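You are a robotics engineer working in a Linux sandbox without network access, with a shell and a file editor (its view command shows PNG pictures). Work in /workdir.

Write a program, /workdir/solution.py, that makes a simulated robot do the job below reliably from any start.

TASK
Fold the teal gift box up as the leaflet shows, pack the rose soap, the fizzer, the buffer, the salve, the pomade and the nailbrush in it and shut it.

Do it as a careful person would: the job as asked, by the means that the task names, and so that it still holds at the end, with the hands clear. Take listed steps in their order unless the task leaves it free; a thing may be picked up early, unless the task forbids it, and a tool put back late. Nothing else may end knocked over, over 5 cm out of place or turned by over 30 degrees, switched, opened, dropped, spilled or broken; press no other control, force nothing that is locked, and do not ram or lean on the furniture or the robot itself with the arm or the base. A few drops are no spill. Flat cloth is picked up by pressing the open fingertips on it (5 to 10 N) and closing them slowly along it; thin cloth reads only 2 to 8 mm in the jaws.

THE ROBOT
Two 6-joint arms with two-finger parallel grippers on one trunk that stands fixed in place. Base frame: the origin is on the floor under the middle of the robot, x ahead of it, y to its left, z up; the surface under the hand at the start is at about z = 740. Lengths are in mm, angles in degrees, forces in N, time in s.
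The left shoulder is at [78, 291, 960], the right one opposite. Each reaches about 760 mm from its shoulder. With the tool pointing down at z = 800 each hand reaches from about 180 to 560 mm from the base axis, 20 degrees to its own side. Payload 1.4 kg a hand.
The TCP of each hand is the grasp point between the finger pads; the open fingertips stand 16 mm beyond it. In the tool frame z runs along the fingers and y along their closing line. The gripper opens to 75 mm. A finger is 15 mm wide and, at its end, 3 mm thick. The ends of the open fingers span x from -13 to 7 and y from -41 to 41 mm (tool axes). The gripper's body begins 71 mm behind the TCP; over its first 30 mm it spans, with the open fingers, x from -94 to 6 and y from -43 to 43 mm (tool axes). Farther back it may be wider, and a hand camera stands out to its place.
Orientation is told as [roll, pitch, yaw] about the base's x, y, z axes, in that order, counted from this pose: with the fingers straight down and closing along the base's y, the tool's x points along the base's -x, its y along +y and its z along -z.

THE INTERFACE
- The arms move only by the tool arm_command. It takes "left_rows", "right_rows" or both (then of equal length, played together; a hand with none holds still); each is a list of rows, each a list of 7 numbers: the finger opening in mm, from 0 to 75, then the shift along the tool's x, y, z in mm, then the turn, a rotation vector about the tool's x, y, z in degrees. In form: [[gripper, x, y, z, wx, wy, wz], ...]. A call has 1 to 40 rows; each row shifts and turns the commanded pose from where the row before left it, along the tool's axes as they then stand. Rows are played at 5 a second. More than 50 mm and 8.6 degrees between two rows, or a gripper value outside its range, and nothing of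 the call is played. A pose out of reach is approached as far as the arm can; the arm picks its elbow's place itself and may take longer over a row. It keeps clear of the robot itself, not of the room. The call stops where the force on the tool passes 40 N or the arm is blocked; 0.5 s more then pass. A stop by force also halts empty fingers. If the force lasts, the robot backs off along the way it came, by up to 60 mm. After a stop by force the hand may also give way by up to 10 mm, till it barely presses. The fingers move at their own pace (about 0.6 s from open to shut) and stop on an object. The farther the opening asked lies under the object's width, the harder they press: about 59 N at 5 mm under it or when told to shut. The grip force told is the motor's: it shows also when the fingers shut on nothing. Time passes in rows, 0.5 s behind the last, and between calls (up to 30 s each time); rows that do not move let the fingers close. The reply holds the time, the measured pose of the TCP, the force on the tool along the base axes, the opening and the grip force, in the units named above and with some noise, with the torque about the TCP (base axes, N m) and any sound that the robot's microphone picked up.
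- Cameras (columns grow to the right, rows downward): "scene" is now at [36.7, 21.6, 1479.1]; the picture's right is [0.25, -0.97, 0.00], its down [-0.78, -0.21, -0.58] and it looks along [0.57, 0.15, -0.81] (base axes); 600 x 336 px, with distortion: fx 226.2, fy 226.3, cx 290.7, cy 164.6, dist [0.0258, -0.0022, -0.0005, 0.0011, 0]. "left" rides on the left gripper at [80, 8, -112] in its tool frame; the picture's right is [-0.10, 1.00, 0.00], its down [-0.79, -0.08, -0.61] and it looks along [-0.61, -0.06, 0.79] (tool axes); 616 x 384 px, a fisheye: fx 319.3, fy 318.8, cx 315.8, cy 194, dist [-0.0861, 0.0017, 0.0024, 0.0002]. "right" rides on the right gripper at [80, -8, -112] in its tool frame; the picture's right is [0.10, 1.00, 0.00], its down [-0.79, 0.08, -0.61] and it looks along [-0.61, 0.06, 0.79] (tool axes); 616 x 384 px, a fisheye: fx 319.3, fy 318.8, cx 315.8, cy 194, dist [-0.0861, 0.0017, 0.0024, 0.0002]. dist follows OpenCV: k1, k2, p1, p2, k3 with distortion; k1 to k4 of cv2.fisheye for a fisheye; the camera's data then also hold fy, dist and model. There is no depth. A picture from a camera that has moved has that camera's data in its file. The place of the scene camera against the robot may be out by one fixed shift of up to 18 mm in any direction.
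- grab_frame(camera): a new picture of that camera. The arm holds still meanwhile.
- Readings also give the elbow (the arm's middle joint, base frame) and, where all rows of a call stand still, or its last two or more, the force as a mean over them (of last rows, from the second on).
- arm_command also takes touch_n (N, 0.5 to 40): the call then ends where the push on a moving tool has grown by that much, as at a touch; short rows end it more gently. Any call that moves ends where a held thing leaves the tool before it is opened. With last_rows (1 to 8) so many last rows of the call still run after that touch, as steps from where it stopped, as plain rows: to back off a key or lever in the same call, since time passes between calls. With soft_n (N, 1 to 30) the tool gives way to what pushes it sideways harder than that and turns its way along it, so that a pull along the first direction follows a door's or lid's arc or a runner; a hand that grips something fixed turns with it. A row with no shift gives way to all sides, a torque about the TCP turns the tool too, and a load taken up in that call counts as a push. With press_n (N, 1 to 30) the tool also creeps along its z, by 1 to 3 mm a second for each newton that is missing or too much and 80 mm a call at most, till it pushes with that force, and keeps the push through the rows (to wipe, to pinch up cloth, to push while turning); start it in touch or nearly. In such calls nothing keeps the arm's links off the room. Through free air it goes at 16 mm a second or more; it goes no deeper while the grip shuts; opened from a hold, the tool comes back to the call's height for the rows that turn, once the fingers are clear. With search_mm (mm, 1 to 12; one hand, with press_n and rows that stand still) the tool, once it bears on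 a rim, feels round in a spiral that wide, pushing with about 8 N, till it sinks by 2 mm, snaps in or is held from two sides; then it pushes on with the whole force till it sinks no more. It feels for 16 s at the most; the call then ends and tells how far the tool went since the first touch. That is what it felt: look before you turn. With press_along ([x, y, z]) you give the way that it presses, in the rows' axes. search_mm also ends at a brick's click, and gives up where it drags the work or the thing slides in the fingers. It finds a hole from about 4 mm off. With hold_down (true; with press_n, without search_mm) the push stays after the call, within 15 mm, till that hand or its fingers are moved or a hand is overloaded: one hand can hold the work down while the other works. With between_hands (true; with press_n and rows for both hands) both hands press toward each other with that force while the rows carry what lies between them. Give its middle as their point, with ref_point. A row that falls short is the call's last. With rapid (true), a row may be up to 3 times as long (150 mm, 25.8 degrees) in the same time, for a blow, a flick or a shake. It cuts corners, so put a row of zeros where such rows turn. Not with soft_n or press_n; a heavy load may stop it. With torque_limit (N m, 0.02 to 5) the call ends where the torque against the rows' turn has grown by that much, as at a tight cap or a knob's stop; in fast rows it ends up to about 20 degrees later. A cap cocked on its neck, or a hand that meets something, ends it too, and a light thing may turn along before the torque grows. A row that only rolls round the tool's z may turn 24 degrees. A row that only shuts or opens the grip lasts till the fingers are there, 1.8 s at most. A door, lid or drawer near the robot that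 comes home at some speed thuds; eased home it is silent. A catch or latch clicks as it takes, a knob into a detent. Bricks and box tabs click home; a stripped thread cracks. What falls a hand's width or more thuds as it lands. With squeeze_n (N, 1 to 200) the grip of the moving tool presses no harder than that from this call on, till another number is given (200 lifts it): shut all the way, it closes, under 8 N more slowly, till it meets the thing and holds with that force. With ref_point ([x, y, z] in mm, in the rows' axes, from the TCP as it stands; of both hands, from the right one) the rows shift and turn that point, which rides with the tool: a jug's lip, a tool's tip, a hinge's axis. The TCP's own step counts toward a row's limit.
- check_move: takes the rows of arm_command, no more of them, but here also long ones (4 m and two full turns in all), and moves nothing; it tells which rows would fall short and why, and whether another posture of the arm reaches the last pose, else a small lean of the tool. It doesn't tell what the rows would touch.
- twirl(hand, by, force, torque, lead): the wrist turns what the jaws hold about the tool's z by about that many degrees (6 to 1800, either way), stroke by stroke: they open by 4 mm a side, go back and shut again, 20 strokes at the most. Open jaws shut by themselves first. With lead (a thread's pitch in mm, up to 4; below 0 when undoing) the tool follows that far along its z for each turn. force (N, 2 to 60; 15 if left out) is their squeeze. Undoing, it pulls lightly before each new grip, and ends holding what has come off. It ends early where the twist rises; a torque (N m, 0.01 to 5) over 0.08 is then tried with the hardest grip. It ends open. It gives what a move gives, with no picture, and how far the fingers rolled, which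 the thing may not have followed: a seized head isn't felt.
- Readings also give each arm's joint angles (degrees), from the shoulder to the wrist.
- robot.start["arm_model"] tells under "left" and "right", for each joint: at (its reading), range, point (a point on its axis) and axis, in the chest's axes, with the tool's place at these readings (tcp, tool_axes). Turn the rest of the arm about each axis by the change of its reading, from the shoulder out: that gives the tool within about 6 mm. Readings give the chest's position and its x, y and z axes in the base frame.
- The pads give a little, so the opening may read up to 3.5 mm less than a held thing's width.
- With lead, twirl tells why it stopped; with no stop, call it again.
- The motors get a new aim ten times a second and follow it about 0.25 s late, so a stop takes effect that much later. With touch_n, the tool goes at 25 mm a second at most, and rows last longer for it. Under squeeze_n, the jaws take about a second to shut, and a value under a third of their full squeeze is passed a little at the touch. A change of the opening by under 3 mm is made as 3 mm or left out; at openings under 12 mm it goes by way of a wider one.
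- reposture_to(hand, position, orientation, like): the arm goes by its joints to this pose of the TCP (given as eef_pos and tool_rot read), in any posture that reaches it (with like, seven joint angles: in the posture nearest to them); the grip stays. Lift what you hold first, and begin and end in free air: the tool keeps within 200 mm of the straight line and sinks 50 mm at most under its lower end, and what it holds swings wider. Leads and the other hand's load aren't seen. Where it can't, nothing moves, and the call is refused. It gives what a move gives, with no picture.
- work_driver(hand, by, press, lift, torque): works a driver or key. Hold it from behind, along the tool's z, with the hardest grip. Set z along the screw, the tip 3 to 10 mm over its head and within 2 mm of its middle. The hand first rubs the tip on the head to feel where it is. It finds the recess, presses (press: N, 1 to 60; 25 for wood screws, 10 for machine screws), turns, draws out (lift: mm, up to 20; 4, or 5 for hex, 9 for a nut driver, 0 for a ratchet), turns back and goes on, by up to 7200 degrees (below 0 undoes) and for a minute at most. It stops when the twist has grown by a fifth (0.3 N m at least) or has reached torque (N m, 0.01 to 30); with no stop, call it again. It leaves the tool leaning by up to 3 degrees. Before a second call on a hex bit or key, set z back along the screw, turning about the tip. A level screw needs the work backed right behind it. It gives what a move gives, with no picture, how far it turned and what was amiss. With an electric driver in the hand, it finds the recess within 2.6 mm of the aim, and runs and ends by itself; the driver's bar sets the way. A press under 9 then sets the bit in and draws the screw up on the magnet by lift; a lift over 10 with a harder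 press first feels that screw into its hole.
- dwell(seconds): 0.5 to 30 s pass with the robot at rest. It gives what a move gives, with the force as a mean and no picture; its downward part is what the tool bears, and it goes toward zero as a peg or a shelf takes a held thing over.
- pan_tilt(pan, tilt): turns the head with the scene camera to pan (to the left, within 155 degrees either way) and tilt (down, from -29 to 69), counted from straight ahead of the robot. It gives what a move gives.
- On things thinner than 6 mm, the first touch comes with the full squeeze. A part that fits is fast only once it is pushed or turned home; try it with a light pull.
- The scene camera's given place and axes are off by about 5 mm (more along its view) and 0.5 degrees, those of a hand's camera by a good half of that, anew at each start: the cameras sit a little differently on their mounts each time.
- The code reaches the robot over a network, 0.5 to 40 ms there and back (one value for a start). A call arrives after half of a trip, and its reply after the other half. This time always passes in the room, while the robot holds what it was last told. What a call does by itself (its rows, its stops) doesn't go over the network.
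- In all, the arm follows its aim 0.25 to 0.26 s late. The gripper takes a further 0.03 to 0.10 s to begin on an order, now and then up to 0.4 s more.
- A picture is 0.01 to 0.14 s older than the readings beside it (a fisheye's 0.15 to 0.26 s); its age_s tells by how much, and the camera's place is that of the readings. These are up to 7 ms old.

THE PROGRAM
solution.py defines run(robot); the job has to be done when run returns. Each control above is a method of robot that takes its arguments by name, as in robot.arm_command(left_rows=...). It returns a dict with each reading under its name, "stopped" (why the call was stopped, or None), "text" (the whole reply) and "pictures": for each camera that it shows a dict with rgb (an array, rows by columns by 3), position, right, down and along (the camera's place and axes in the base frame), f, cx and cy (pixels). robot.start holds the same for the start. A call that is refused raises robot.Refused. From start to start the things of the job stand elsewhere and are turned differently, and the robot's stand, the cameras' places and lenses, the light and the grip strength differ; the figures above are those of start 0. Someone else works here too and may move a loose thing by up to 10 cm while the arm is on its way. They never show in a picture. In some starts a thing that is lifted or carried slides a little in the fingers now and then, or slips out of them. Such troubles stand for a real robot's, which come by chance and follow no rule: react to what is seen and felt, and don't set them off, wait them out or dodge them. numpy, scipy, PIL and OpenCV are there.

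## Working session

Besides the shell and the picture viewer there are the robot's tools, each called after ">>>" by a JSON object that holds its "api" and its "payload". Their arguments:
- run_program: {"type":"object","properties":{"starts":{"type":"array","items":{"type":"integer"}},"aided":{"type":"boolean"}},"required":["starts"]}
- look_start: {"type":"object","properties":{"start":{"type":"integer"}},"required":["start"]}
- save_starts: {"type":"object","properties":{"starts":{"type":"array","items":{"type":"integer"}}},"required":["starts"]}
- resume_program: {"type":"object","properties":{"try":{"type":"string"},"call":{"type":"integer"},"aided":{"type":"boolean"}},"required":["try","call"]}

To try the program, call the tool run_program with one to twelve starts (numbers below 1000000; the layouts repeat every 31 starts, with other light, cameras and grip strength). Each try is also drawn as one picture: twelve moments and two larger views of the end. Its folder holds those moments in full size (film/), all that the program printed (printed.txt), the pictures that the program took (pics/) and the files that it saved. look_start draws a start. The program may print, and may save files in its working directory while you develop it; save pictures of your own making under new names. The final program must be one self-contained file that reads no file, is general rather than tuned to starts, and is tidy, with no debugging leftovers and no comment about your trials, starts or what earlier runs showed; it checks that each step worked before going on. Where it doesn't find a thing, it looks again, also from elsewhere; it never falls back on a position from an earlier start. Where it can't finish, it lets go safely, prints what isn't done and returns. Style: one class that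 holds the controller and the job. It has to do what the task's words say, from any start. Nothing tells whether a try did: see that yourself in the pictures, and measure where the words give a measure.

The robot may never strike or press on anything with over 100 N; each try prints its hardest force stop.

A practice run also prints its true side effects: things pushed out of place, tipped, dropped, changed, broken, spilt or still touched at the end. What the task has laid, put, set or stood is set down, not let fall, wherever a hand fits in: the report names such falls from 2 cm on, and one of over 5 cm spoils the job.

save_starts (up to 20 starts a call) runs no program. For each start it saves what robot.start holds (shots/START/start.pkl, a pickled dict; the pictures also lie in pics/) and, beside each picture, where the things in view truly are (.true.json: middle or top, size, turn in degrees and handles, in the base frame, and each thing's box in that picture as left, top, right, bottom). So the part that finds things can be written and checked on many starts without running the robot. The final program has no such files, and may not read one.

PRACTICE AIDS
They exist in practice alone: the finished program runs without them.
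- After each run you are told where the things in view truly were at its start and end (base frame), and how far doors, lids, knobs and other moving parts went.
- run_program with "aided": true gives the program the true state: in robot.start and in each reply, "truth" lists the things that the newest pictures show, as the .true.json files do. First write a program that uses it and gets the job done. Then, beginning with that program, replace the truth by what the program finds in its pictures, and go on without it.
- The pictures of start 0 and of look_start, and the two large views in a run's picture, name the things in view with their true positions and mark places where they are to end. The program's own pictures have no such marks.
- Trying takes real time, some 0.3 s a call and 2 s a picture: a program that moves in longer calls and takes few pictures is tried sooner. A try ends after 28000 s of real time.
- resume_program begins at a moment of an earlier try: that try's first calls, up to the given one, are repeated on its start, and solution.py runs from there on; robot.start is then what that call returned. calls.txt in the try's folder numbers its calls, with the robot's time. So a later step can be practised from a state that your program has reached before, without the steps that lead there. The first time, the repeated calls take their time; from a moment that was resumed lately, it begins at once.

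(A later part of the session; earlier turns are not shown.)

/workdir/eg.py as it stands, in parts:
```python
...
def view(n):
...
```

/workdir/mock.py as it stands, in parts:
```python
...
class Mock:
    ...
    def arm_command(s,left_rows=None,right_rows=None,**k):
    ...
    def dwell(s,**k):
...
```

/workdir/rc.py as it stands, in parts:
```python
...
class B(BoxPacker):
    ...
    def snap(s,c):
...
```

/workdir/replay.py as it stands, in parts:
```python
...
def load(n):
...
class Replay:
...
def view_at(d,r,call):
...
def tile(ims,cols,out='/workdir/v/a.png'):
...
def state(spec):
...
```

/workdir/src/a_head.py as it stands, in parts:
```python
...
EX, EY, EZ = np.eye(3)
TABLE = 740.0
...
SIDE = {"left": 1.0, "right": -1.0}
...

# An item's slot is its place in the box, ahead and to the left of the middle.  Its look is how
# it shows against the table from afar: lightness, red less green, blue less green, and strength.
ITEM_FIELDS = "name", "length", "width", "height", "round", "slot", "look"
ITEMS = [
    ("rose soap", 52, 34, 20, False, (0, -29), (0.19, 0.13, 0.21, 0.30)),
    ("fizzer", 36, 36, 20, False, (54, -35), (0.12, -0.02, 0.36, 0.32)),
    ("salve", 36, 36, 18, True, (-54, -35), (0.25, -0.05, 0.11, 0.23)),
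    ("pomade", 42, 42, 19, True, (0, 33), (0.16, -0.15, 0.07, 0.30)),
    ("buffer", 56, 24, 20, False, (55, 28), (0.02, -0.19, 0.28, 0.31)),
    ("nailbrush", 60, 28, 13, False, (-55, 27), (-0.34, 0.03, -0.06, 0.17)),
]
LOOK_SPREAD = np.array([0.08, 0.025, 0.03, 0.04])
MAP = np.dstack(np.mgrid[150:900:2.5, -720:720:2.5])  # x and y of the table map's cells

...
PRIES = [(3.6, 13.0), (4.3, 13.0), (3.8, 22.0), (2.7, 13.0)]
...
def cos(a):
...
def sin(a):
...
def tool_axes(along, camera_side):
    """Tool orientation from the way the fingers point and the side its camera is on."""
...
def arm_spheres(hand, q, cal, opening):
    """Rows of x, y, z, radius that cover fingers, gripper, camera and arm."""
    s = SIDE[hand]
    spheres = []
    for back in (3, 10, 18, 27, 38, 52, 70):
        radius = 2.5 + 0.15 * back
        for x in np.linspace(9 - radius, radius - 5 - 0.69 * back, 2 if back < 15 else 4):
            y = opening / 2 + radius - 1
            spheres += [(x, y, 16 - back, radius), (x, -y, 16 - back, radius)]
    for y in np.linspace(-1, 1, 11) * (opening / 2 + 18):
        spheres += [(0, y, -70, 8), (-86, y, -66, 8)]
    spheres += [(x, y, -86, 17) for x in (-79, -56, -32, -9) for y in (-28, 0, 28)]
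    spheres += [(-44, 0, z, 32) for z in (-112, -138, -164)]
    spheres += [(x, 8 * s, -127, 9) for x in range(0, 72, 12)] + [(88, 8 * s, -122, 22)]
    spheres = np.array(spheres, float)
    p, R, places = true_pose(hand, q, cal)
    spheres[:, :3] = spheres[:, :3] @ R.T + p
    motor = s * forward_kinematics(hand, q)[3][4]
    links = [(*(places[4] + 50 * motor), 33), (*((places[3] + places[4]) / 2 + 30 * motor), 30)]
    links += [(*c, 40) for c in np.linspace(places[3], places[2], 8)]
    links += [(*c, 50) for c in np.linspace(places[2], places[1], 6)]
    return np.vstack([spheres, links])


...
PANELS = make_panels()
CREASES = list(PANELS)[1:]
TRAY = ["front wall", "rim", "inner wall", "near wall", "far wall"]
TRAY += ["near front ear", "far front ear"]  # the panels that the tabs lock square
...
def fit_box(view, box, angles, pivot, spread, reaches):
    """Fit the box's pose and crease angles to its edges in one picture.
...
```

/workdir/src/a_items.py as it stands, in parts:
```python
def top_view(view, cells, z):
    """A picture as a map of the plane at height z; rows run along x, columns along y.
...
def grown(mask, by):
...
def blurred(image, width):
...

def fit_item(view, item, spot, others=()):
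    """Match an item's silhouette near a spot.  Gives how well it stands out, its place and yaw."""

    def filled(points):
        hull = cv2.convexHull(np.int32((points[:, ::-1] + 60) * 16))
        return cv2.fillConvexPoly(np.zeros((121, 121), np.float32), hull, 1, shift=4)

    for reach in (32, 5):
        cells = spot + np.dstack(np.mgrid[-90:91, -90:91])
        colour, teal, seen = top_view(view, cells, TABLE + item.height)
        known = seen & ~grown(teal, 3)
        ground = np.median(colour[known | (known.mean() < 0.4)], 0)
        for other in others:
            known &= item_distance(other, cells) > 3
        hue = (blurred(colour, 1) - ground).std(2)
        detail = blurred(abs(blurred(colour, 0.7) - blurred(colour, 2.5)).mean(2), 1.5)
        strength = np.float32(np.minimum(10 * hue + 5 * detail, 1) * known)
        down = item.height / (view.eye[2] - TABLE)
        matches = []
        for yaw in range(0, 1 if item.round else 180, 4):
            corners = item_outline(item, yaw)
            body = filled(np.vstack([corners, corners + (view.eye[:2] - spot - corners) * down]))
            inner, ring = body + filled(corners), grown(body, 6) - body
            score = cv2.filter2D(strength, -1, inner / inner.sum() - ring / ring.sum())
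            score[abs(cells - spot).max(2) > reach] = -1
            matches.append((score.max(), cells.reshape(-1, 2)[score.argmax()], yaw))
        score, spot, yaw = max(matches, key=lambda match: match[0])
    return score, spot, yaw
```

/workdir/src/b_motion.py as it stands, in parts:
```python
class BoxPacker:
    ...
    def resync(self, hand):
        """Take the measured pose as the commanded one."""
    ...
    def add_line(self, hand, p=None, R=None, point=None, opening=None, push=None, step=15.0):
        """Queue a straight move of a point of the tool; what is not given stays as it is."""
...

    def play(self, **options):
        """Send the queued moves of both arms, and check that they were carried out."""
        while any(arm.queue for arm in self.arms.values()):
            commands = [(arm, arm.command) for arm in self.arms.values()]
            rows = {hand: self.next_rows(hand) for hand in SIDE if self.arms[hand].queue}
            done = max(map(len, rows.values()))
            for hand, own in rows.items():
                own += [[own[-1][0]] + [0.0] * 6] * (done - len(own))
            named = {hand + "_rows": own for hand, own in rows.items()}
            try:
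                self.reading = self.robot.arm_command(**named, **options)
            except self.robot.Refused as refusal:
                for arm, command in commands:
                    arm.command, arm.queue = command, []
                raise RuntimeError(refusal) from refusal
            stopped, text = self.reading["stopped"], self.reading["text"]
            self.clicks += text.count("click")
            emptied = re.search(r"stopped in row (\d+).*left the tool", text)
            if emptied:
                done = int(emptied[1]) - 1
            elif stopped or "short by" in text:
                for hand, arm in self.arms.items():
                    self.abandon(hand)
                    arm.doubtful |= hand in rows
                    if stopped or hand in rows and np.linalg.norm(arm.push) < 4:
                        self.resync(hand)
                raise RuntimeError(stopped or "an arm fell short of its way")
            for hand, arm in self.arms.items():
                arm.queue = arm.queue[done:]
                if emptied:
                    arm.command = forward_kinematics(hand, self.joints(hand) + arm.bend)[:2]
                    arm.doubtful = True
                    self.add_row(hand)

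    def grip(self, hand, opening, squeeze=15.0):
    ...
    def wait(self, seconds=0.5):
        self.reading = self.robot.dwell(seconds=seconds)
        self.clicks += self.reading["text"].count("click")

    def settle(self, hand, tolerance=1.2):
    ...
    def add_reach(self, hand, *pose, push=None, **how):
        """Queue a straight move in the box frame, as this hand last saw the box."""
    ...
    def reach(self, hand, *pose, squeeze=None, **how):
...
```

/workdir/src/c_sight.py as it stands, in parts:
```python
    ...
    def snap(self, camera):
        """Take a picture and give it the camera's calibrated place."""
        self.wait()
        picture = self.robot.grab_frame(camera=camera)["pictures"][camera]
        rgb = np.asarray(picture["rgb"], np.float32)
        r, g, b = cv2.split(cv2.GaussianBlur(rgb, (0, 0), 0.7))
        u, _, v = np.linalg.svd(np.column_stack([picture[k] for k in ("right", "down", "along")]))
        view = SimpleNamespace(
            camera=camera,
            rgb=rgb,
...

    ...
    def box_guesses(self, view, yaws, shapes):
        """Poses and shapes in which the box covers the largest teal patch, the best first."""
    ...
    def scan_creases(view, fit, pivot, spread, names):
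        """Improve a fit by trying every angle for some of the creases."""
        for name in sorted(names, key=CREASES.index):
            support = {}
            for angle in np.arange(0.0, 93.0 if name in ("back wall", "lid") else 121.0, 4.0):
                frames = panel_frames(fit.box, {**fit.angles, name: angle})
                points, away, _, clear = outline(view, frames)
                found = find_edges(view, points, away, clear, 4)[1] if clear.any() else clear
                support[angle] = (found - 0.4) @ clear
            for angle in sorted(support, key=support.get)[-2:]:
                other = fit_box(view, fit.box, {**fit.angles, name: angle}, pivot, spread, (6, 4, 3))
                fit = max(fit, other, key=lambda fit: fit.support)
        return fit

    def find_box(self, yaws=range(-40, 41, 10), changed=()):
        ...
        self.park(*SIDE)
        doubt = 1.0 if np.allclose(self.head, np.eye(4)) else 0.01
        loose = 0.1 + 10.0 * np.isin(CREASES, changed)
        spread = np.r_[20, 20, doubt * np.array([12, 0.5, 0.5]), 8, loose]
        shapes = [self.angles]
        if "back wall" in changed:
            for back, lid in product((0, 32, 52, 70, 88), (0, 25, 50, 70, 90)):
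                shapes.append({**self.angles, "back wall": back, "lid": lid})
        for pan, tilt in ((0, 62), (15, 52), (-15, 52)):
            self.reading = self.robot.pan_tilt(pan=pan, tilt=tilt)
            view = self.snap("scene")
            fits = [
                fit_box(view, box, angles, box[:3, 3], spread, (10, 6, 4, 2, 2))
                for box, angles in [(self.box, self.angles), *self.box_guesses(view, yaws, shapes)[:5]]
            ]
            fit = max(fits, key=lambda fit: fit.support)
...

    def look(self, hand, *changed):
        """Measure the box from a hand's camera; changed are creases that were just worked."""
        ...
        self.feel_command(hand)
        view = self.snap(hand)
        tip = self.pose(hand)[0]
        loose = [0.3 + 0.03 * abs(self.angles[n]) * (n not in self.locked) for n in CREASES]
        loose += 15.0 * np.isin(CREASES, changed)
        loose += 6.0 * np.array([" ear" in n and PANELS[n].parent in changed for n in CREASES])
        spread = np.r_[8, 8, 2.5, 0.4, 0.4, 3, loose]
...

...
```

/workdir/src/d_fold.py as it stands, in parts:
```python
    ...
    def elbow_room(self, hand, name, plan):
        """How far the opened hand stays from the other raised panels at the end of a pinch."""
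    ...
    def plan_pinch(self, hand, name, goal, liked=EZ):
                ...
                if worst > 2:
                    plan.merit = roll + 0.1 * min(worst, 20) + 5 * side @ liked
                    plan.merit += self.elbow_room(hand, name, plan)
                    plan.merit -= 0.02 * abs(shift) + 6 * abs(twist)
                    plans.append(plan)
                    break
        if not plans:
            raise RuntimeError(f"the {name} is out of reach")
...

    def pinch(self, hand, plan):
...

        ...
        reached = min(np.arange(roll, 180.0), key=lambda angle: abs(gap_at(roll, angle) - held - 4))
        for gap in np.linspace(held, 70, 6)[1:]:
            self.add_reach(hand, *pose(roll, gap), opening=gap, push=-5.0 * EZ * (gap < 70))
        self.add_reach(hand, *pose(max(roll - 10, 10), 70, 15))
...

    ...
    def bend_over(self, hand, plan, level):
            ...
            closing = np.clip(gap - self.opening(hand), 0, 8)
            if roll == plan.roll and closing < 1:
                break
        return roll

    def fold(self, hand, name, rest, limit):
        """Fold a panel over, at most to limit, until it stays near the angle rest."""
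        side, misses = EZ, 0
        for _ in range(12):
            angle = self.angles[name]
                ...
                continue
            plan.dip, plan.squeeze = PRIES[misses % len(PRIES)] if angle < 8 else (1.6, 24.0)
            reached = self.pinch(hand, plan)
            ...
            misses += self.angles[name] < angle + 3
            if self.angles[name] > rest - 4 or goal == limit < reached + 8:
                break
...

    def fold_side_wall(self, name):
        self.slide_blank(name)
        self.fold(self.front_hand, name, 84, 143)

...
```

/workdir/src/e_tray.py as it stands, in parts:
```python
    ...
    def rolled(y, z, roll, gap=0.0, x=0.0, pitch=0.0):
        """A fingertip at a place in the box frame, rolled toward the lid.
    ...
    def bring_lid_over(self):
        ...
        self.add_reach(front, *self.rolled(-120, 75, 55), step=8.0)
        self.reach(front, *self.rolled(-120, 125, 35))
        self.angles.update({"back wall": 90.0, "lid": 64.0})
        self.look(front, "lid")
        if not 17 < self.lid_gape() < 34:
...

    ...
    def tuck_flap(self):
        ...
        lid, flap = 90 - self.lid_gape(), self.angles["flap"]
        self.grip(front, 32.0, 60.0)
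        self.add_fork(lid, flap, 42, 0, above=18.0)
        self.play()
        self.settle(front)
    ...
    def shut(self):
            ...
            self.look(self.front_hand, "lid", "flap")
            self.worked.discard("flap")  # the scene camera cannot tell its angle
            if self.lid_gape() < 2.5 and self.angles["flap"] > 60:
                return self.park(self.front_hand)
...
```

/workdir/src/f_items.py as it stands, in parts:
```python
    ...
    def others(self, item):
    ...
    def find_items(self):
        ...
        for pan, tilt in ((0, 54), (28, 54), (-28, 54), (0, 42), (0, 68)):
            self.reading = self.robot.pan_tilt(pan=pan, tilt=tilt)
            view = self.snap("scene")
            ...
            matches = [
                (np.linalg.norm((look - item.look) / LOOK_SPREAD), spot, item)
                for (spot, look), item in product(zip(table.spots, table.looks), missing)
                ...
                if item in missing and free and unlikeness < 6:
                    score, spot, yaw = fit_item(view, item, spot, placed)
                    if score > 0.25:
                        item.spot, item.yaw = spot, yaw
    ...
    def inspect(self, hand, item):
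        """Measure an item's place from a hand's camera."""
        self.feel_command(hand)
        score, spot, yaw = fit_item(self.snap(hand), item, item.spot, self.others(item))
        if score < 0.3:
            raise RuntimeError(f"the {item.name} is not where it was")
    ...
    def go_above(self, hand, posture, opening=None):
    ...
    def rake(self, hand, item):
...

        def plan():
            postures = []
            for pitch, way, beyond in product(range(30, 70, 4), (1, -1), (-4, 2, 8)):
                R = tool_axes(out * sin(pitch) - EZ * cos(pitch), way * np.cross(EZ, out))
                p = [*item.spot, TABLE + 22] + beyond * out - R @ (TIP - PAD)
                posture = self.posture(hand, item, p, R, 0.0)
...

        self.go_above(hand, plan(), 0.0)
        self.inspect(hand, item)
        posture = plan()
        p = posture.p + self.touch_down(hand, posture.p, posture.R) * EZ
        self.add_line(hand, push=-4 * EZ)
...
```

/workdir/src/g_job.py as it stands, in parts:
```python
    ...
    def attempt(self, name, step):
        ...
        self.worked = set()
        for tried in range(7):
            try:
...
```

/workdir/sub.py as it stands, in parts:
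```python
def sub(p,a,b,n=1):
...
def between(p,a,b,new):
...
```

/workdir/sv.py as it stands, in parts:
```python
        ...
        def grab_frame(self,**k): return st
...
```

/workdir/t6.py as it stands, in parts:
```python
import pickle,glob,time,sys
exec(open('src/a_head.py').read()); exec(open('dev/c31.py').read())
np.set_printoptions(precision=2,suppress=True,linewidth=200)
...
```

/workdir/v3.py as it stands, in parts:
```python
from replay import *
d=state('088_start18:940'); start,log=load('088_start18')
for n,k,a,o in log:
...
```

```bash
cd /workdir && cat sub.py && cp -r src bak_088 && cat > ed.py <<'E'
from sub import *
# stops in any reply
sub('src/b_motion.py','''    def play(self, **options):
''','''    def heed(self, reply):
        """Take in a reply.  A stop by force can come at any time; it resets both hands' commands."""
        self.reading = {**self.reading, **reply}
        self.clicks += reply["text"].count("click")
        if reply["stopped"] and "left the tool" not in reply["text"]:
            for hand in SIDE:
                self.resync(hand)
            raise RuntimeError(reply["stopped"])
        return reply

    def play(self, **options):
''')
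sub('src/b_motion.py','''                self.reading = self.robot.arm_command(**named, **options)
''','''                text = self.heed(self.robot.arm_command(**named, **options))["text"]
''')
sub('src/b_motion.py','''            stopped, text = self.reading["stopped"], self.reading["text"]
            self.clicks += text.count("click")
''','')
sub('src/b_motion.py','''            elif stopped or "short by" in text:''','''            elif "short by" in text:''')
sub('src/b_motion.py','''if stopped or hand in rows and''','''if hand in rows and''')
sub('src/b_motion.py','''RuntimeError(stopped or "an arm''','''RuntimeError("an arm''')
sub('src/b_motion.py','''        self.reading = self.robot.dwell(seconds=seconds)
        self.clicks += self.reading["text"].count("click")
''','''        self.heed(self.robot.dwell(seconds=seconds))
''')
sub('src/c_sight.py','''self.robot.grab_frame(camera=camera)["pictures"]''','''self.heed(self.robot.grab_frame(camera=camera))["pictures"]''')
sub('src/c_sight.py','''self.reading = self.robot.pan_tilt(pan=pan, tilt=tilt)''','''self.heed(self.robot.pan_tilt(pan=pan, tilt=tilt))''')
sub('src/f_items.py','''self.reading = self.robot.pan_tilt(pan=pan, tilt=tilt)''','''self.heed(self.robot.pan_tilt(pan=pan, tilt=tilt))''')
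# crease scan
sub('src/c_sight.py','''        """Improve a fit by trying every angle for some of the creases."""
        for name in sorted(names, key=CREASES.index):
            support = {}
            for angle in np.arange(0.0, 93.0 if name in ("back wall", "lid") else 121.0, 4.0):
''','''        """Improve a fit by trying every angle for some of the creases.

        Folding a side wall right over bends its ears backward, so these are tried with it.
        """
        most = {name: 0 for name in EARS if PANELS[name].parent in names}
        most.update({name: 92 if name in ("back wall", "lid") else 120 for name in names})
        for name in sorted(most, key=CREASES.index):
            support = {}
            for angle in np.arange(-32.0 * (name in EARS), most[name] + 1, 4.0):
''')
sub('src/c_sight.py','''                other = fit_box(view, fit.box, {**fit.angles, name: angle}, pivot, spread, (6, 4, 3))
                fit = max(fit, other, key=lambda fit: fit.support)
''','''                angles = {**fit.angles, name: angle}
                other = fit_box(view, fit.box, angles, pivot, spread, (6, 4, 3))
                if other.support > fit.support + 0.04 * abs(other.angles[name] - fit.angles[name]):
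                    fit = other
''')
sub('src/c_sight.py','''[" ear" in n and PANELS''','''[n in EARS and PANELS''')
sub('src/a_head.py','''TRAY = ["front wall",''','''EARS = [name for name in CREASES if name.endswith(" ear")]
TRAY = ["front wall",''')
sub('src/c_sight.py','''        doubt = 1.0 if np.allclose(self.head, np.eye(4)) else 0.01
        loose = 0.1 + 10.0 * np.isin(CREASES, changed)
        spread = np.r_[20, 20, doubt * np.array([12, 0.5, 0.5]), 8, loose]
        shapes = [self.angles]
        if "back wall" in changed:
''','''        shapes = [self.angles]
        if "back wall" in changed:
            changed = [name for name in changed if name != "flap"]  # it is edge on from here
''')
sub('src/c_sight.py','''        for pan, tilt in ((0, 62), (15, 52), (-15, 52)):
''','''        doubt = 1.0 if np.allclose(self.head, np.eye(4)) else 0.01
        loose = 0.1 + 10.0 * np.isin(CREASES, changed)
        spread = np.r_[20, 20, doubt * np.array([12, 0.5, 0.5]), 8, loose]
        for pan, tilt in ((0, 62), (15, 52), (-15, 52)):
''')
sub('src/c_sight.py','''            fits = [
                fit_box(view, box, angles, box[:3, 3], spread, (10, 6, 4, 2, 2))
                for box, angles in [(self.box, self.angles), *self.box_guesses(view, yaws, shapes)[:5]]
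''','''            guesses = (self.box, self.angles), *self.box_guesses(view, yaws, shapes)[:5]
            fits = [
                fit_box(view, box, angles, box[:3, 3], spread, (10, 6, 4, 2, 2))
                for box, angles in guesses
''')
sub('src/e_tray.py','''            self.worked.discard("flap")  # the scene camera cannot tell its angle
''','')
sub('src/e_tray.py','''        self.reach(front, *self.rolled(-120, 125, 35))
''','''        self.add_reach(front, *self.rolled(-125, 125, 35))
        self.reach(front, *self.rolled(-125, 130, 35, x=-45.0), opening=75.0)
''')
sub('src/e_tray.py','''self.look(front, "lid")''','''self.look(front, "lid", "flap")''')
sub('src/e_tray.py','''        self.grip(front, 32.0, 60.0)
''','''        self.grip(front, 32.0, 60.0)
        self.add_reach(front, *self.rolled(-120, 125, 35))
''')
# pinch
sub('src/a_head.py','''(*(places[4] + 50 * motor), 33)''','''(*(places[4] + 50 * motor), 38)''')
sub('src/d_fold.py','''                    plan.merit = roll + 0.1 * min(worst, 20) + 5 * side @ liked
                    plan.merit += self.elbow_room(hand, name, plan)
                    plan.merit -= 0.02 * abs(shift) + 6 * abs(twist)
                    plans.append(plan)
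                    break
''','''                    room = self.elbow_room(hand, name, plan)
                    plan.merit = roll + room + 0.1 * min(worst, 20) + 5 * side @ liked
                    plan.merit -= 0.02 * abs(shift) + 6 * abs(twist)
                    plans.append(plan)
                    if room > 8 or roll <= 46:
                        break
''')
sub('src/d_fold.py','''        for gap in np.linspace(held, 70, 6)[1:]:
''','''        self.add_line(hand, push=-11.0 * EZ)
        for gap in np.linspace(held, 70, 8)[1:]:
''')
sub('src/d_fold.py','''            if roll == plan.roll and closing < 1:
''','''            wedged = np.hypot(*self.reading[hand + "_force"][:2]) > 12
            if roll == plan.roll and (closing < 1 or wedged):
''')
sub('src/d_fold.py','''    def fold(self, hand, name, rest, limit):
        """Fold a panel over, at most to limit, until it stays near the angle rest."""
        side, misses = EZ, 0
''','''    def fold(self, hand, name, rest, limit, slack=4):
        """Fold a panel over, at most to limit, until it stays within slack of the angle rest."""
        side, misses, station = EZ, 0, self.box[:3, 3]
''')
sub('src/d_fold.py','''            plan.dip, plan.squeeze = PRIES''','''            if angle > rest - slack:
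                break
            if np.linalg.norm(self.box[:3, 3] - station) > 45:
                raise RuntimeError("the box has slid away")
            plan.dip, plan.squeeze = PRIES''')
sub('src/d_fold.py','''> rest - 4 or goal''','''> rest - slack or goal''')
sub('src/d_fold.py','''name, 84, 143)''','''name, 84, 143, slack=8)''')
# rake
sub('src/f_items.py','''        def plan():
            postures = []
            for pitch, way, beyond in product(range(30, 70, 4), (1, -1), (-4, 2, 8)):
                R = tool_axes(out * sin(pitch) - EZ * cos(pitch), way * np.cross(EZ, out))
''','''        def plan(*sides):
            postures = []
            for pitch, side, beyond in product(range(30, 71, 4), sides, (-4, 2, 8)):
                R = tool_axes(out * sin(pitch) - EZ * cos(pitch), side)
''')
sub('src/f_items.py','''        self.go_above(hand, plan(), 0.0)
        self.inspect(hand, item)
        posture = plan()
''','''        posture = plan(np.cross(EZ, out), np.cross(out, EZ))
        self.go_above(hand, posture, 0.0)
        self.inspect(hand, item)
        posture = plan(posture.R[:, 0])
''')
sub('src/g_job.py','range(7)','range(9)')
E
PYTHONPATH=. python3 ed.py && cat > t21.py <<'E'
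from replay import *
import inspect as I
src=open('src/a_items.py').read(); src=src[src.index('def fit_item'):]
d=state('088_start18:167'); r=Replay('088_start18'); v=view_at(d,r,169); it=d.items[2]; EDGE=d.table.edge
print(it.spot,fit_item0(v,it,it.spot,d.others(it)))
a="known = seen & ~grown(teal, 3)"
exec(src.replace(a,a+" & (view.eye[0]+(cells[...,0]-view.eye[0])/(1-item.height / (view.eye[2] - TABLE))>EDGE+4)")); print(fit_item(v,it,it.spot,d.others(it)))
exec(src.replace(a,a+" & (cells[...,0]>EDGE)")); print(fit_item(v,it,it.spot,d.others(it)))
start,log=load('088_start18'); print([ (k,list(o),o['text'][:200]) for n,k,a,o in log if n==169])
E
python3 t21.py
```

```text
def sub(p,a,b,n=1):
    p='/workdir/'+p; s=open(p).read(); assert a in s,(p,a); open(p,'w').write(s.replace(a,b,n))
def between(p,a,b,new):
    p='/workdir/'+p; s=open(p).read(); i=s.index(a); j=s.index(b,i+1) if b else len(s); open(p,'w').write(s[:i]+new+s[j:])
[ 390. -400.] (np.float32(0.14804858), array([ 384., -395.]), 0)
(np.float32(0.3525098), array([ 387., -396.]), 0)
(np.float32(0.33818808), array([ 387., -396.]), 0)
[('grab_frame', ['stopped', 'text', 'taken', 'truth', 'pictures'], 'taken')]
```

```bash
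cd /workdir && grep -ho "\[[0-9]* [lr] [0-9.-]* [a-z]*" runs/08[3-8]*/trace.txt runs/07[2-6]*/printed.txt | awk '{print $4,$3}' | sort | awk '{a[$1]=a[$1]" "$2} END{for(k in a) print k, substr(a[k],1,90)}'; cat > t22.py <<'E'
from replay import *
d=state('088_start18:167'); r=Replay('088_start18'); view=view_at(d,r,169); item=d.items[2]; spot=np.array([387.,-396])
cells = spot + np.dstack(np.mgrid[-90:91, -90:91])
colour, teal, seen = top_view(view, cells, TABLE + item.height)
known = seen & ~grown(teal, 3)&(cells[...,0]>d.table.edge)
ground = np.median(colour[known | (known.mean() < 0.4)], 0)
hue = (blurred(colour, 1) - ground).std(2)
detail = blurred(abs(blurred(colour, 0.7) - blurred(colour, 2.5)).mean(2), 1.5)
g=lambda a:cv2.resize(np.uint8(np.clip(np.dstack([a]*3) if a.ndim==2 else a,0,255)),None,fx=2.5,fy=2.5)
tile([g((np.exp(colour)-8)[...,::-1]),g(2550*hue*known),g(1275*detail*known)],3)
E
python3 t22.py
```

```text
sal  0.16 0.29 0.32 0.38 0.44 0.46 0.47 0.48 0.48 0.48 0.50 0.50 0.51 0.52 0.53 0.56 0.57 0.58
pom  0.24 0.58 0.61 0.62 0.64 0.65 0.66 0.67 0.67 0.68 0.70 0.70 0.71 0.71 0.72 0.72 0.72 0.73
ros  0.57 0.58 0.59 0.62 0.63 0.64 0.66 0.66 0.67 0.67 0.67 0.67 0.68 0.68 0.69 0.69 0.69 0.70
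buf  0.29 0.51 0.52 0.54 0.55 0.57 0.57 0.58 0.58 0.58 0.58 0.58 0.59 0.59 0.60 0.60 0.63 0.64
fiz  0.56 0.59 0.61 0.62 0.64 0.68 0.69 0.70 0.70 0.71 0.71 0.71 0.72 0.72 0.72 0.72 0.72 0.73
nai  0.66 0.66 0.66 0.66 0.66 0.66 0.67 0.69 0.70 0.72 0.72 0.72 0.72 0.73 0.73 0.74 0.74 0.74
```

View /workdir/v/a.png

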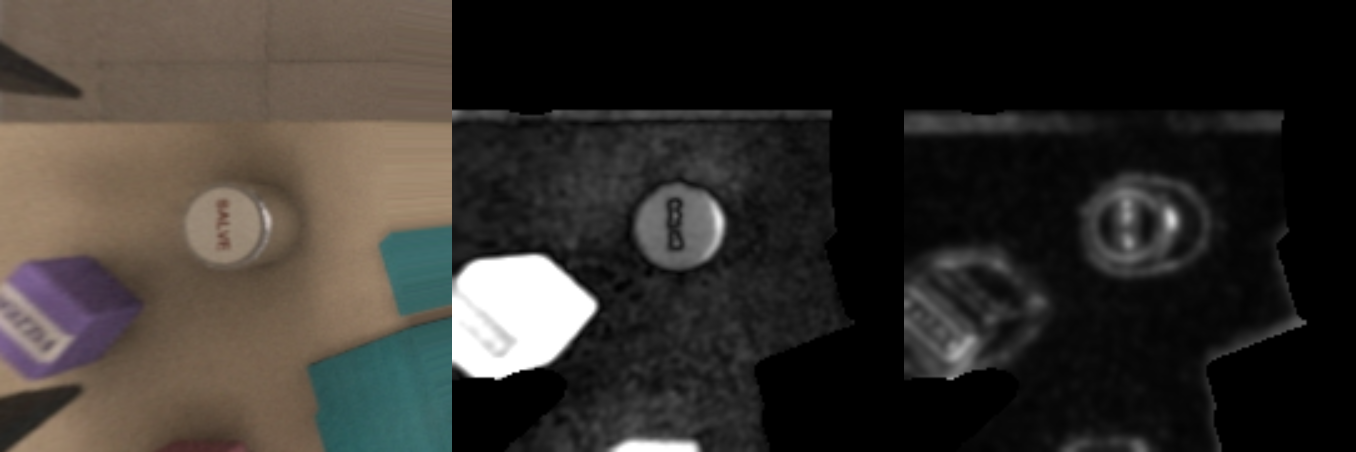

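```bash
cd /workdir && cat > ed.py <<'E'
from sub import *
between('src/a_head.py',"# An item's slot is",'LOOK_SPREAD','''# An item's slot is its place in the box, ahead and to the left of the middle.  Its look is how
# it shows against the table from afar: lightness, red less green, blue less green, and strength.
# Its match is how well it stands out at least from near by; the shiny tin mirrors the table.
ITEM_FIELDS = "name", "length", "width", "height", "round", "slot", "look", "match"
ITEMS = [
    ("rose soap", 52, 34, 20, False, (0, -29), (0.19, 0.13, 0.21, 0.30), 0.33),
    ("fizzer", 36, 36, 20, False, (54, -35), (0.12, -0.02, 0.36, 0.32), 0.33),
    ("salve", 36, 36, 18, True, (-54, -35), (0.25, -0.05, 0.11, 0.23), 0.18),
    ("pomade", 42, 42, 19, True, (0, 33), (0.16, -0.15, 0.07, 0.30), 0.33),
    ("buffer", 56, 24, 20, False, (55, 28), (0.02, -0.19, 0.28, 0.31), 0.31),
    ("nailbrush", 60, 28, 13, False, (-55, 27), (-0.34, 0.03, -0.06, 0.17), 0.33),
]
''')
sub('src/a_items.py','def fit_item(view, item, spot, others=()):','def fit_item(view, item, spot, others, edge):')
sub('src/a_items.py','known = seen & ~grown(teal, 3)\n        ground','known = seen & ~grown(teal, 3) & (cells[..., 0] > edge + 4)\n        ground')
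sub('src/f_items.py','fit_item(view, item, spot, placed)','fit_item(view, item, spot, placed, self.table.edge)')
sub('src/f_items.py','''        score, spot, yaw = fit_item(self.snap(hand), item, item.spot, self.others(item))
        if score < 0.3:''','''        view = self.snap(hand)
        score, spot, yaw = fit_item(view, item, item.spot, self.others(item), self.table.edge)
        if score < item.match:''')
sub('src/f_items.py','if score > 0.25:','if score > 0.75 * item.match:')
E
PYTHONPATH=. python3 ed.py; cat al.py; cat rc.py; cat mock.py | head -70
```

```text
"""al.py run [qmax] [last call]: redo the looks of a run offline; print the poor or changed ones"""
from replay import *
import re as _re
run_=sys.argv[1]; lim=float((sys.argv+[.82])[2]); last=int((sys.argv+[9999,9999])[3]); M=pickle.load(open(rundir(run_)+'/marks.pkl','rb')); r=Replay(run_); Q=[]; E=[]
for c,q,rest in _re.findall(r'look (\d+) . q(\d\.\d\d)(.*)',open(rundir(run_)+'/trace.txt').read()):
    c=int(c); ch=[(x.strip(),int(a),int(t)) for x,a,t in _re.findall(r'([a-z ]+)~(-?\d+)\((-?\d+)',rest)]
    if c>last: break
    d=BoxPacker(r); st=pickle.loads(M.get(str(c-2)) or M[str(c-4)]); st.pop('n'); restore(d,st); d.feel_command=lambda h:0
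    v=view_at(d,r,c); r.seek(c-1)
    with suppress(RuntimeError): d.look(v.camera,*[n for n,_,_ in ch])
    Q.append((float(q),d.fit.quality)); E+=[(a-t,d.fit.angles[n]-t) for n,a,t in ch if abs(a-t)<7]
    if d.fit.quality<lim or any(abs(d.fit.angles[n]-a)>2.5 for n,a,t in ch): print(c,q,'>%.2f'%d.fit.quality,*['%s %d>%.0f(%d)'%(n,a,d.fit.angles[n],t) for n,a,t in ch],end='; ')
print('\nmean q %.3f %.3f'%tuple(np.mean(Q,0)),'rms %.2f %.2f'%tuple(np.sqrt(np.mean(np.square(E),0))))
"""rc.py run: redo the calibration offline"""
exec(open('/workdir/replay.py').read())
r=Replay(sys.argv[1]); ims=[]; Q=[]
class B(BoxPacker):
    def play(s,**k):
        for a in s.arms.values(): a.queue=[]
    def park(s,*h): pass
    def add_swing(s,*h,**k): pass
    def snap(s,c):
        r.i=next(i for i in range(r.i,len(r.log)) if r.log[i][2].get('camera')==c); i=r.i; v=super().snap(c)
        if c!='scene':
            J=[np.array(r.log[k][3][c+'_joint angles']) for k in (i-2,i-1)]
            Q.append((r.log[i][0],v.joints,np.delete(J[1]-J[0],2)))
        return v
    def calibrate_arm(s,h):
        ims.clear(); Q.clear(); F.clear(); ok=super().calibrate_arm(h); m=LSQ[0][21:].reshape(-1,6); print(h,ok,np.linalg.norm(m,axis=1),s.arms[h].cal)
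        if h==(sys.argv+['right'])[2]:
            tile(ims,4)
            for q,e,f in zip(Q,m,F): print(q[0],q[1].round(),q[2],e,f)
        return ok
f0=fit_box; F=[]
def fit_box(view,*a):
    f=f0(view,*a)
    if view.fisheye: F.append('%.2f/%d'%(f.quality,f.support)); ims.append(draw(view,f.box,f.angles,sc=.55))
    return f
B(r).calibrate()
"""kinematic dry run of solution.py; vision is stubbed"""
import sys,io,contextlib,pickle,numpy as np
g={}; exec(compile(open(__import__('os').environ.get('SOL','solution.py')).read(),'solution.py','exec'),g); globals().update({k:v for k,v in g.items() if not k.startswith('__')})
import lib
ST=int(sys.argv[1]) if len(sys.argv)>1 else 31
JOINT_STIFFNESS[:]=1e9; JOINT_FRICTION[:]=1e-6
R0=np.diag([-1.,1,-1]); D=[]; msgs=[]
class Mock:
    mock=True
    class Refused(Exception): pass
    def __init__(s):
        s.start=pickle.loads(STATE)['reading'] if STATE else lib.start(ST); s.L={**s.start,'text':'time','truth':[],'stopped':None}
        s.T={h:(np.array(s.L[h+'_eef_pos']),lib.rpy(*s.L[h+'_tool_rot'])) for h in SIDE}; s.n=0
    def arm_command(s,left_rows=None,right_rows=None,**k):
        rows={h:r for h,r in (('left',left_rows),('right',right_rows)) if r}; w={}; d=D[0]; s.n+=1
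        for i in range(len(left_rows or right_rows)):
            for h,r in rows.items():
                r=r[i]; assert np.linalg.norm(r[1:4])<50 and np.linalg.norm(r[4:])<8.6,r
                p,R=s.T[h]; p=p+R@r[1:4]; R=R@turn(r[4:]); s.T[h]=p,R; q=inverse_kinematics(h,p,R)
                s.L.update({h+'_eef_pos':list(p),h+'_tool_rot':list(lib.to_rpy(R)),h+'_joint angles':list(np.insert(q,2,0)),h+'_opening':r[0]})
                if joint_margin(q)<3: w[h+' q']=q.round()
            B={h:arm_spheres(h,inverse_kinematics(h,*s.T[h]),d.arms[h].cal,s.L[h+'_opening']) for h in SIDE}
            a,b=B['left'],B['right']; m=(np.linalg.norm(a[:,None,:3]-b[:,:3],axis=2)-a[:,3:]-b[:,3]).min()
            if m<20: w['hands']=round(min(w.get('hands',99),m))
            for h in rows:
                C=B[h]; z=(C[56:,2]-C[56:,3]).min()-740
                if z<22: w[h+' table']=round(min(z,w.get(h+' table',99)))
                C=C[:-6]; z=(np.hypot(np.maximum(C[:,0]-160-d.arms[h].cal[6],0),np.maximum(C[:,2]-893,0))-C[:,3]).min()
                if z<15: w[h+' deck']=round(min(z,w.get(h+' deck',99)))
                fr=panel_frames(d.box,d.angles); T=np.array(list(fr.values()))[EDGES.owners]; Pp=np.einsum('nij,nj->ni',T[:,:3,:3],EDGES.points)+T[:,:3,3]
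                Cc=B[h][16:]; dd=np.linalg.norm(Cc[:,None,:3]-Pp,axis=2)-Cc[:,3:]; z=dd.min()
                if z<2 and z<w.get(h+' box',(99,))[0]: i_,j_=np.unravel_index(dd.argmin(),dd.shape); w[h+' box']=(round(z),int(i_+16),list(PANELS)[EDGES.owners[j_]])
                z=(C[:,0]+C[:,3]).max()
                if z>620 and abs(C[0,1])<150: w[h+' xmax']=round(max(z,w.get(h+' xmax',0)))
            s.L['time']+=.2
        if w:
            f=sys._getframe(); ln=[]
            while f:
                if f.f_code.co_filename=='solution.py' and f.f_code.co_name not in('f','play','run','move','reach'): ln.append(f'{f.f_code.co_name}:{f.f_lineno}'+(' '+f.f_locals['name'] if 'name' in f.f_locals else ''))
                f=f.f_back
            ln=[x for x in ln if not x.startswith(('touch','go_ab','hover','grip'))]; key=(tuple(w),ln[0].split(':')[0])
            if key!=getattr(s,'key',0) and not (key[1] in('pry','pinch','bend_over','take_tray','leave_tray','tuck_back_ears','raise_front_wall','bring_lid_over') and all(k.endswith(('box',' q')) for k in w)): msgs.append(f'c{s.n} {w} {ln[:2]}'.replace('array','').replace("'",''))
            s.key=key
        return dict(s.L)
    def dwell(s,**k):
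        n=sys._getframe(3).f_code.co_name
        return {**s.L,**({D[0].front_hand+'_opening':9} if n=='roll_in' else {'text':'time click'})}
    pan_tilt=dwell
def init(s,r):
    BoxPacker.__init__(s,r); D.append(s)
def add_row(s,h):
    if not hasattr(s,'synced'):
        s.synced=1
        for k,a in s.arms.items(): m.T[k]=a.command=forward_kinematics(k,a.goal)[:2]
    BoxPacker.add_row(s,h)
def look(s,h,*c):
    s.arms[h].box=s.box; f=sys._getframe(1)
    if f.f_code.co_name=='fold' and 'reached' in f.f_locals: s.angles[c[0]]=.66*(f.f_locals['plan'].goal-14)
    if f.f_code.co_name=='tuck_back_ears': s.angles[c[0]]+=9
def find_box(s,yaws=(),changed=()):
    s.park(*SIDE)
    if len(yaws)>20: o,y=lib.boxpose(lib.truth(ST)); s.box=frame(turn(y*EZ),o)
def cal(s,h):
    for q in s.viewpoints(h,12): s.add_swing(h,q); s.play()
    s.park(h); return True
EDGE=[235,285,280,270,215,224,337,275,205,342,285,239,285,200,270,330,290,280,335,295,234,215,285,207,270,287,250,229,340,207,207]
def find_items(s):
    s.park(*SIDE)
    if s.table is None:
        T={**lib.truth(ST%31+31 if ST%31<9 else ST),**lib.truth(ST)}; T.setdefault('pomade',{'centre':[750,245],'yaw':0}); e=EDGE[ST%31]; y=lib.boxpose(T)[0][1]
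```

```bash
cd /workdir && nproc && python3 build.py && (for s in 2 28 9; do (N=30 python3 mock.py $s > v/m$s.txt 2>&1 &) ; done; python3 rc.py 072_start31 none 2>&1 | cut -c1-150 | tail -3; python3 al.py 088_start5 .8 470 > v/al5.txt 2>&1 & python3 al.py 088_start29 .8 > v/al29.txt 2>&1; wait; sleep 20); cat v/al5.txt v/al29.txt; for s in 2 28 9; do echo "-- $s"; tail -32 v/m$s.txt | cut -c1-200; done
```

```text
2
left True [3.2 2.7 2.7 1.3 3.3 1.4 1.9 3.4 4.3 2.5 3.7 1.6] [ 0.5  0.   0.4 -3.4  1.3 -0.1 -7.9 -7.6  2.8  0.  -1.1  0.   0.2  0.4  0.7 -0.1 -0.2 -0.2
right True [ 5.7  2.1  1.7  2.4  2.1  4.7  2.1  5.7  2.2  1.4 17.   4.2] [ -0.3   0.4   0.   -3.5  -0.9   2.4 -13.9  -8.4   3.   -0.1  -1.4   0.1   0.
352 0.89 >0.85 near wall 18>25(85); 432 0.93 >0.98 far front ear 120>-22(0); 435 0.78 >0.81 near front ear 4>-1(-20); 457 0.87 >0.98 far back ear 3>-21(0); 
mean q 0.909 0.919 rms 2.12 14.56
555 0.79 >0.80; 620 0.67 >0.66; 1339 0.56 >0.76 lid 82>84(64); 1446 0.97 >0.90 lid 94>98(93) flap 88>67(87); 
mean q 0.939 0.940 rms 1.08 3.22
-- 2
-- 28
-- 9
```

```bash
cd /workdir && cat > ed.py <<'E'
from sub import *
sub('src/c_sight.py','''        most = {name: 0 for name in EARS if PANELS[name].parent in names}
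''','''        steep = [name for name in names if fit.angles[name] > 70]
        most = {name: 0 for name in EARS if PANELS[name].parent in steep}
''')
E
PYTHONPATH=. python3 ed.py; python3 vl.py 088_start5 352:near_wall,314:far_wall 1.3; cp v/a.png v/c.png; python3 vl.py 088_start29 1446:lid:flap,620 1.3; python3 -c "
import cv2,numpy as np
cv2.imwrite('v/a.png',np.vstack([cv2.imread('v/c.png'),cv2.imread('v/a.png')]))"; for s in 2 28 9; do echo "-- $s"; tail -32 v/m$s.txt | cut -c1-200; done
```

```text
352 q0.89 {'near wall': 17, 'far wall': 84, 'far front ear': 19}
314 q0.99 {'far wall': 85, 'far front ear': -12}
1446 q0.90 {'front wall': 89, 'rim': 89, 'inner wall': 90, 'back wall': 86, 'lid': 98, 'flap': 67, 'near wall': 90, 'near front ear': 90, 'near back ear': 93, 'near wing': 93, 'far wall': 90, 'far front ear': 90, 'far back ear': 91, 'far wing': 94}
620 q0.66 {'near wall': 99, 'near front ear': -3, 'near back ear': -5, 'far wall': 81, 'far back ear': -7}
-- 2
-- 28
-- 9
```

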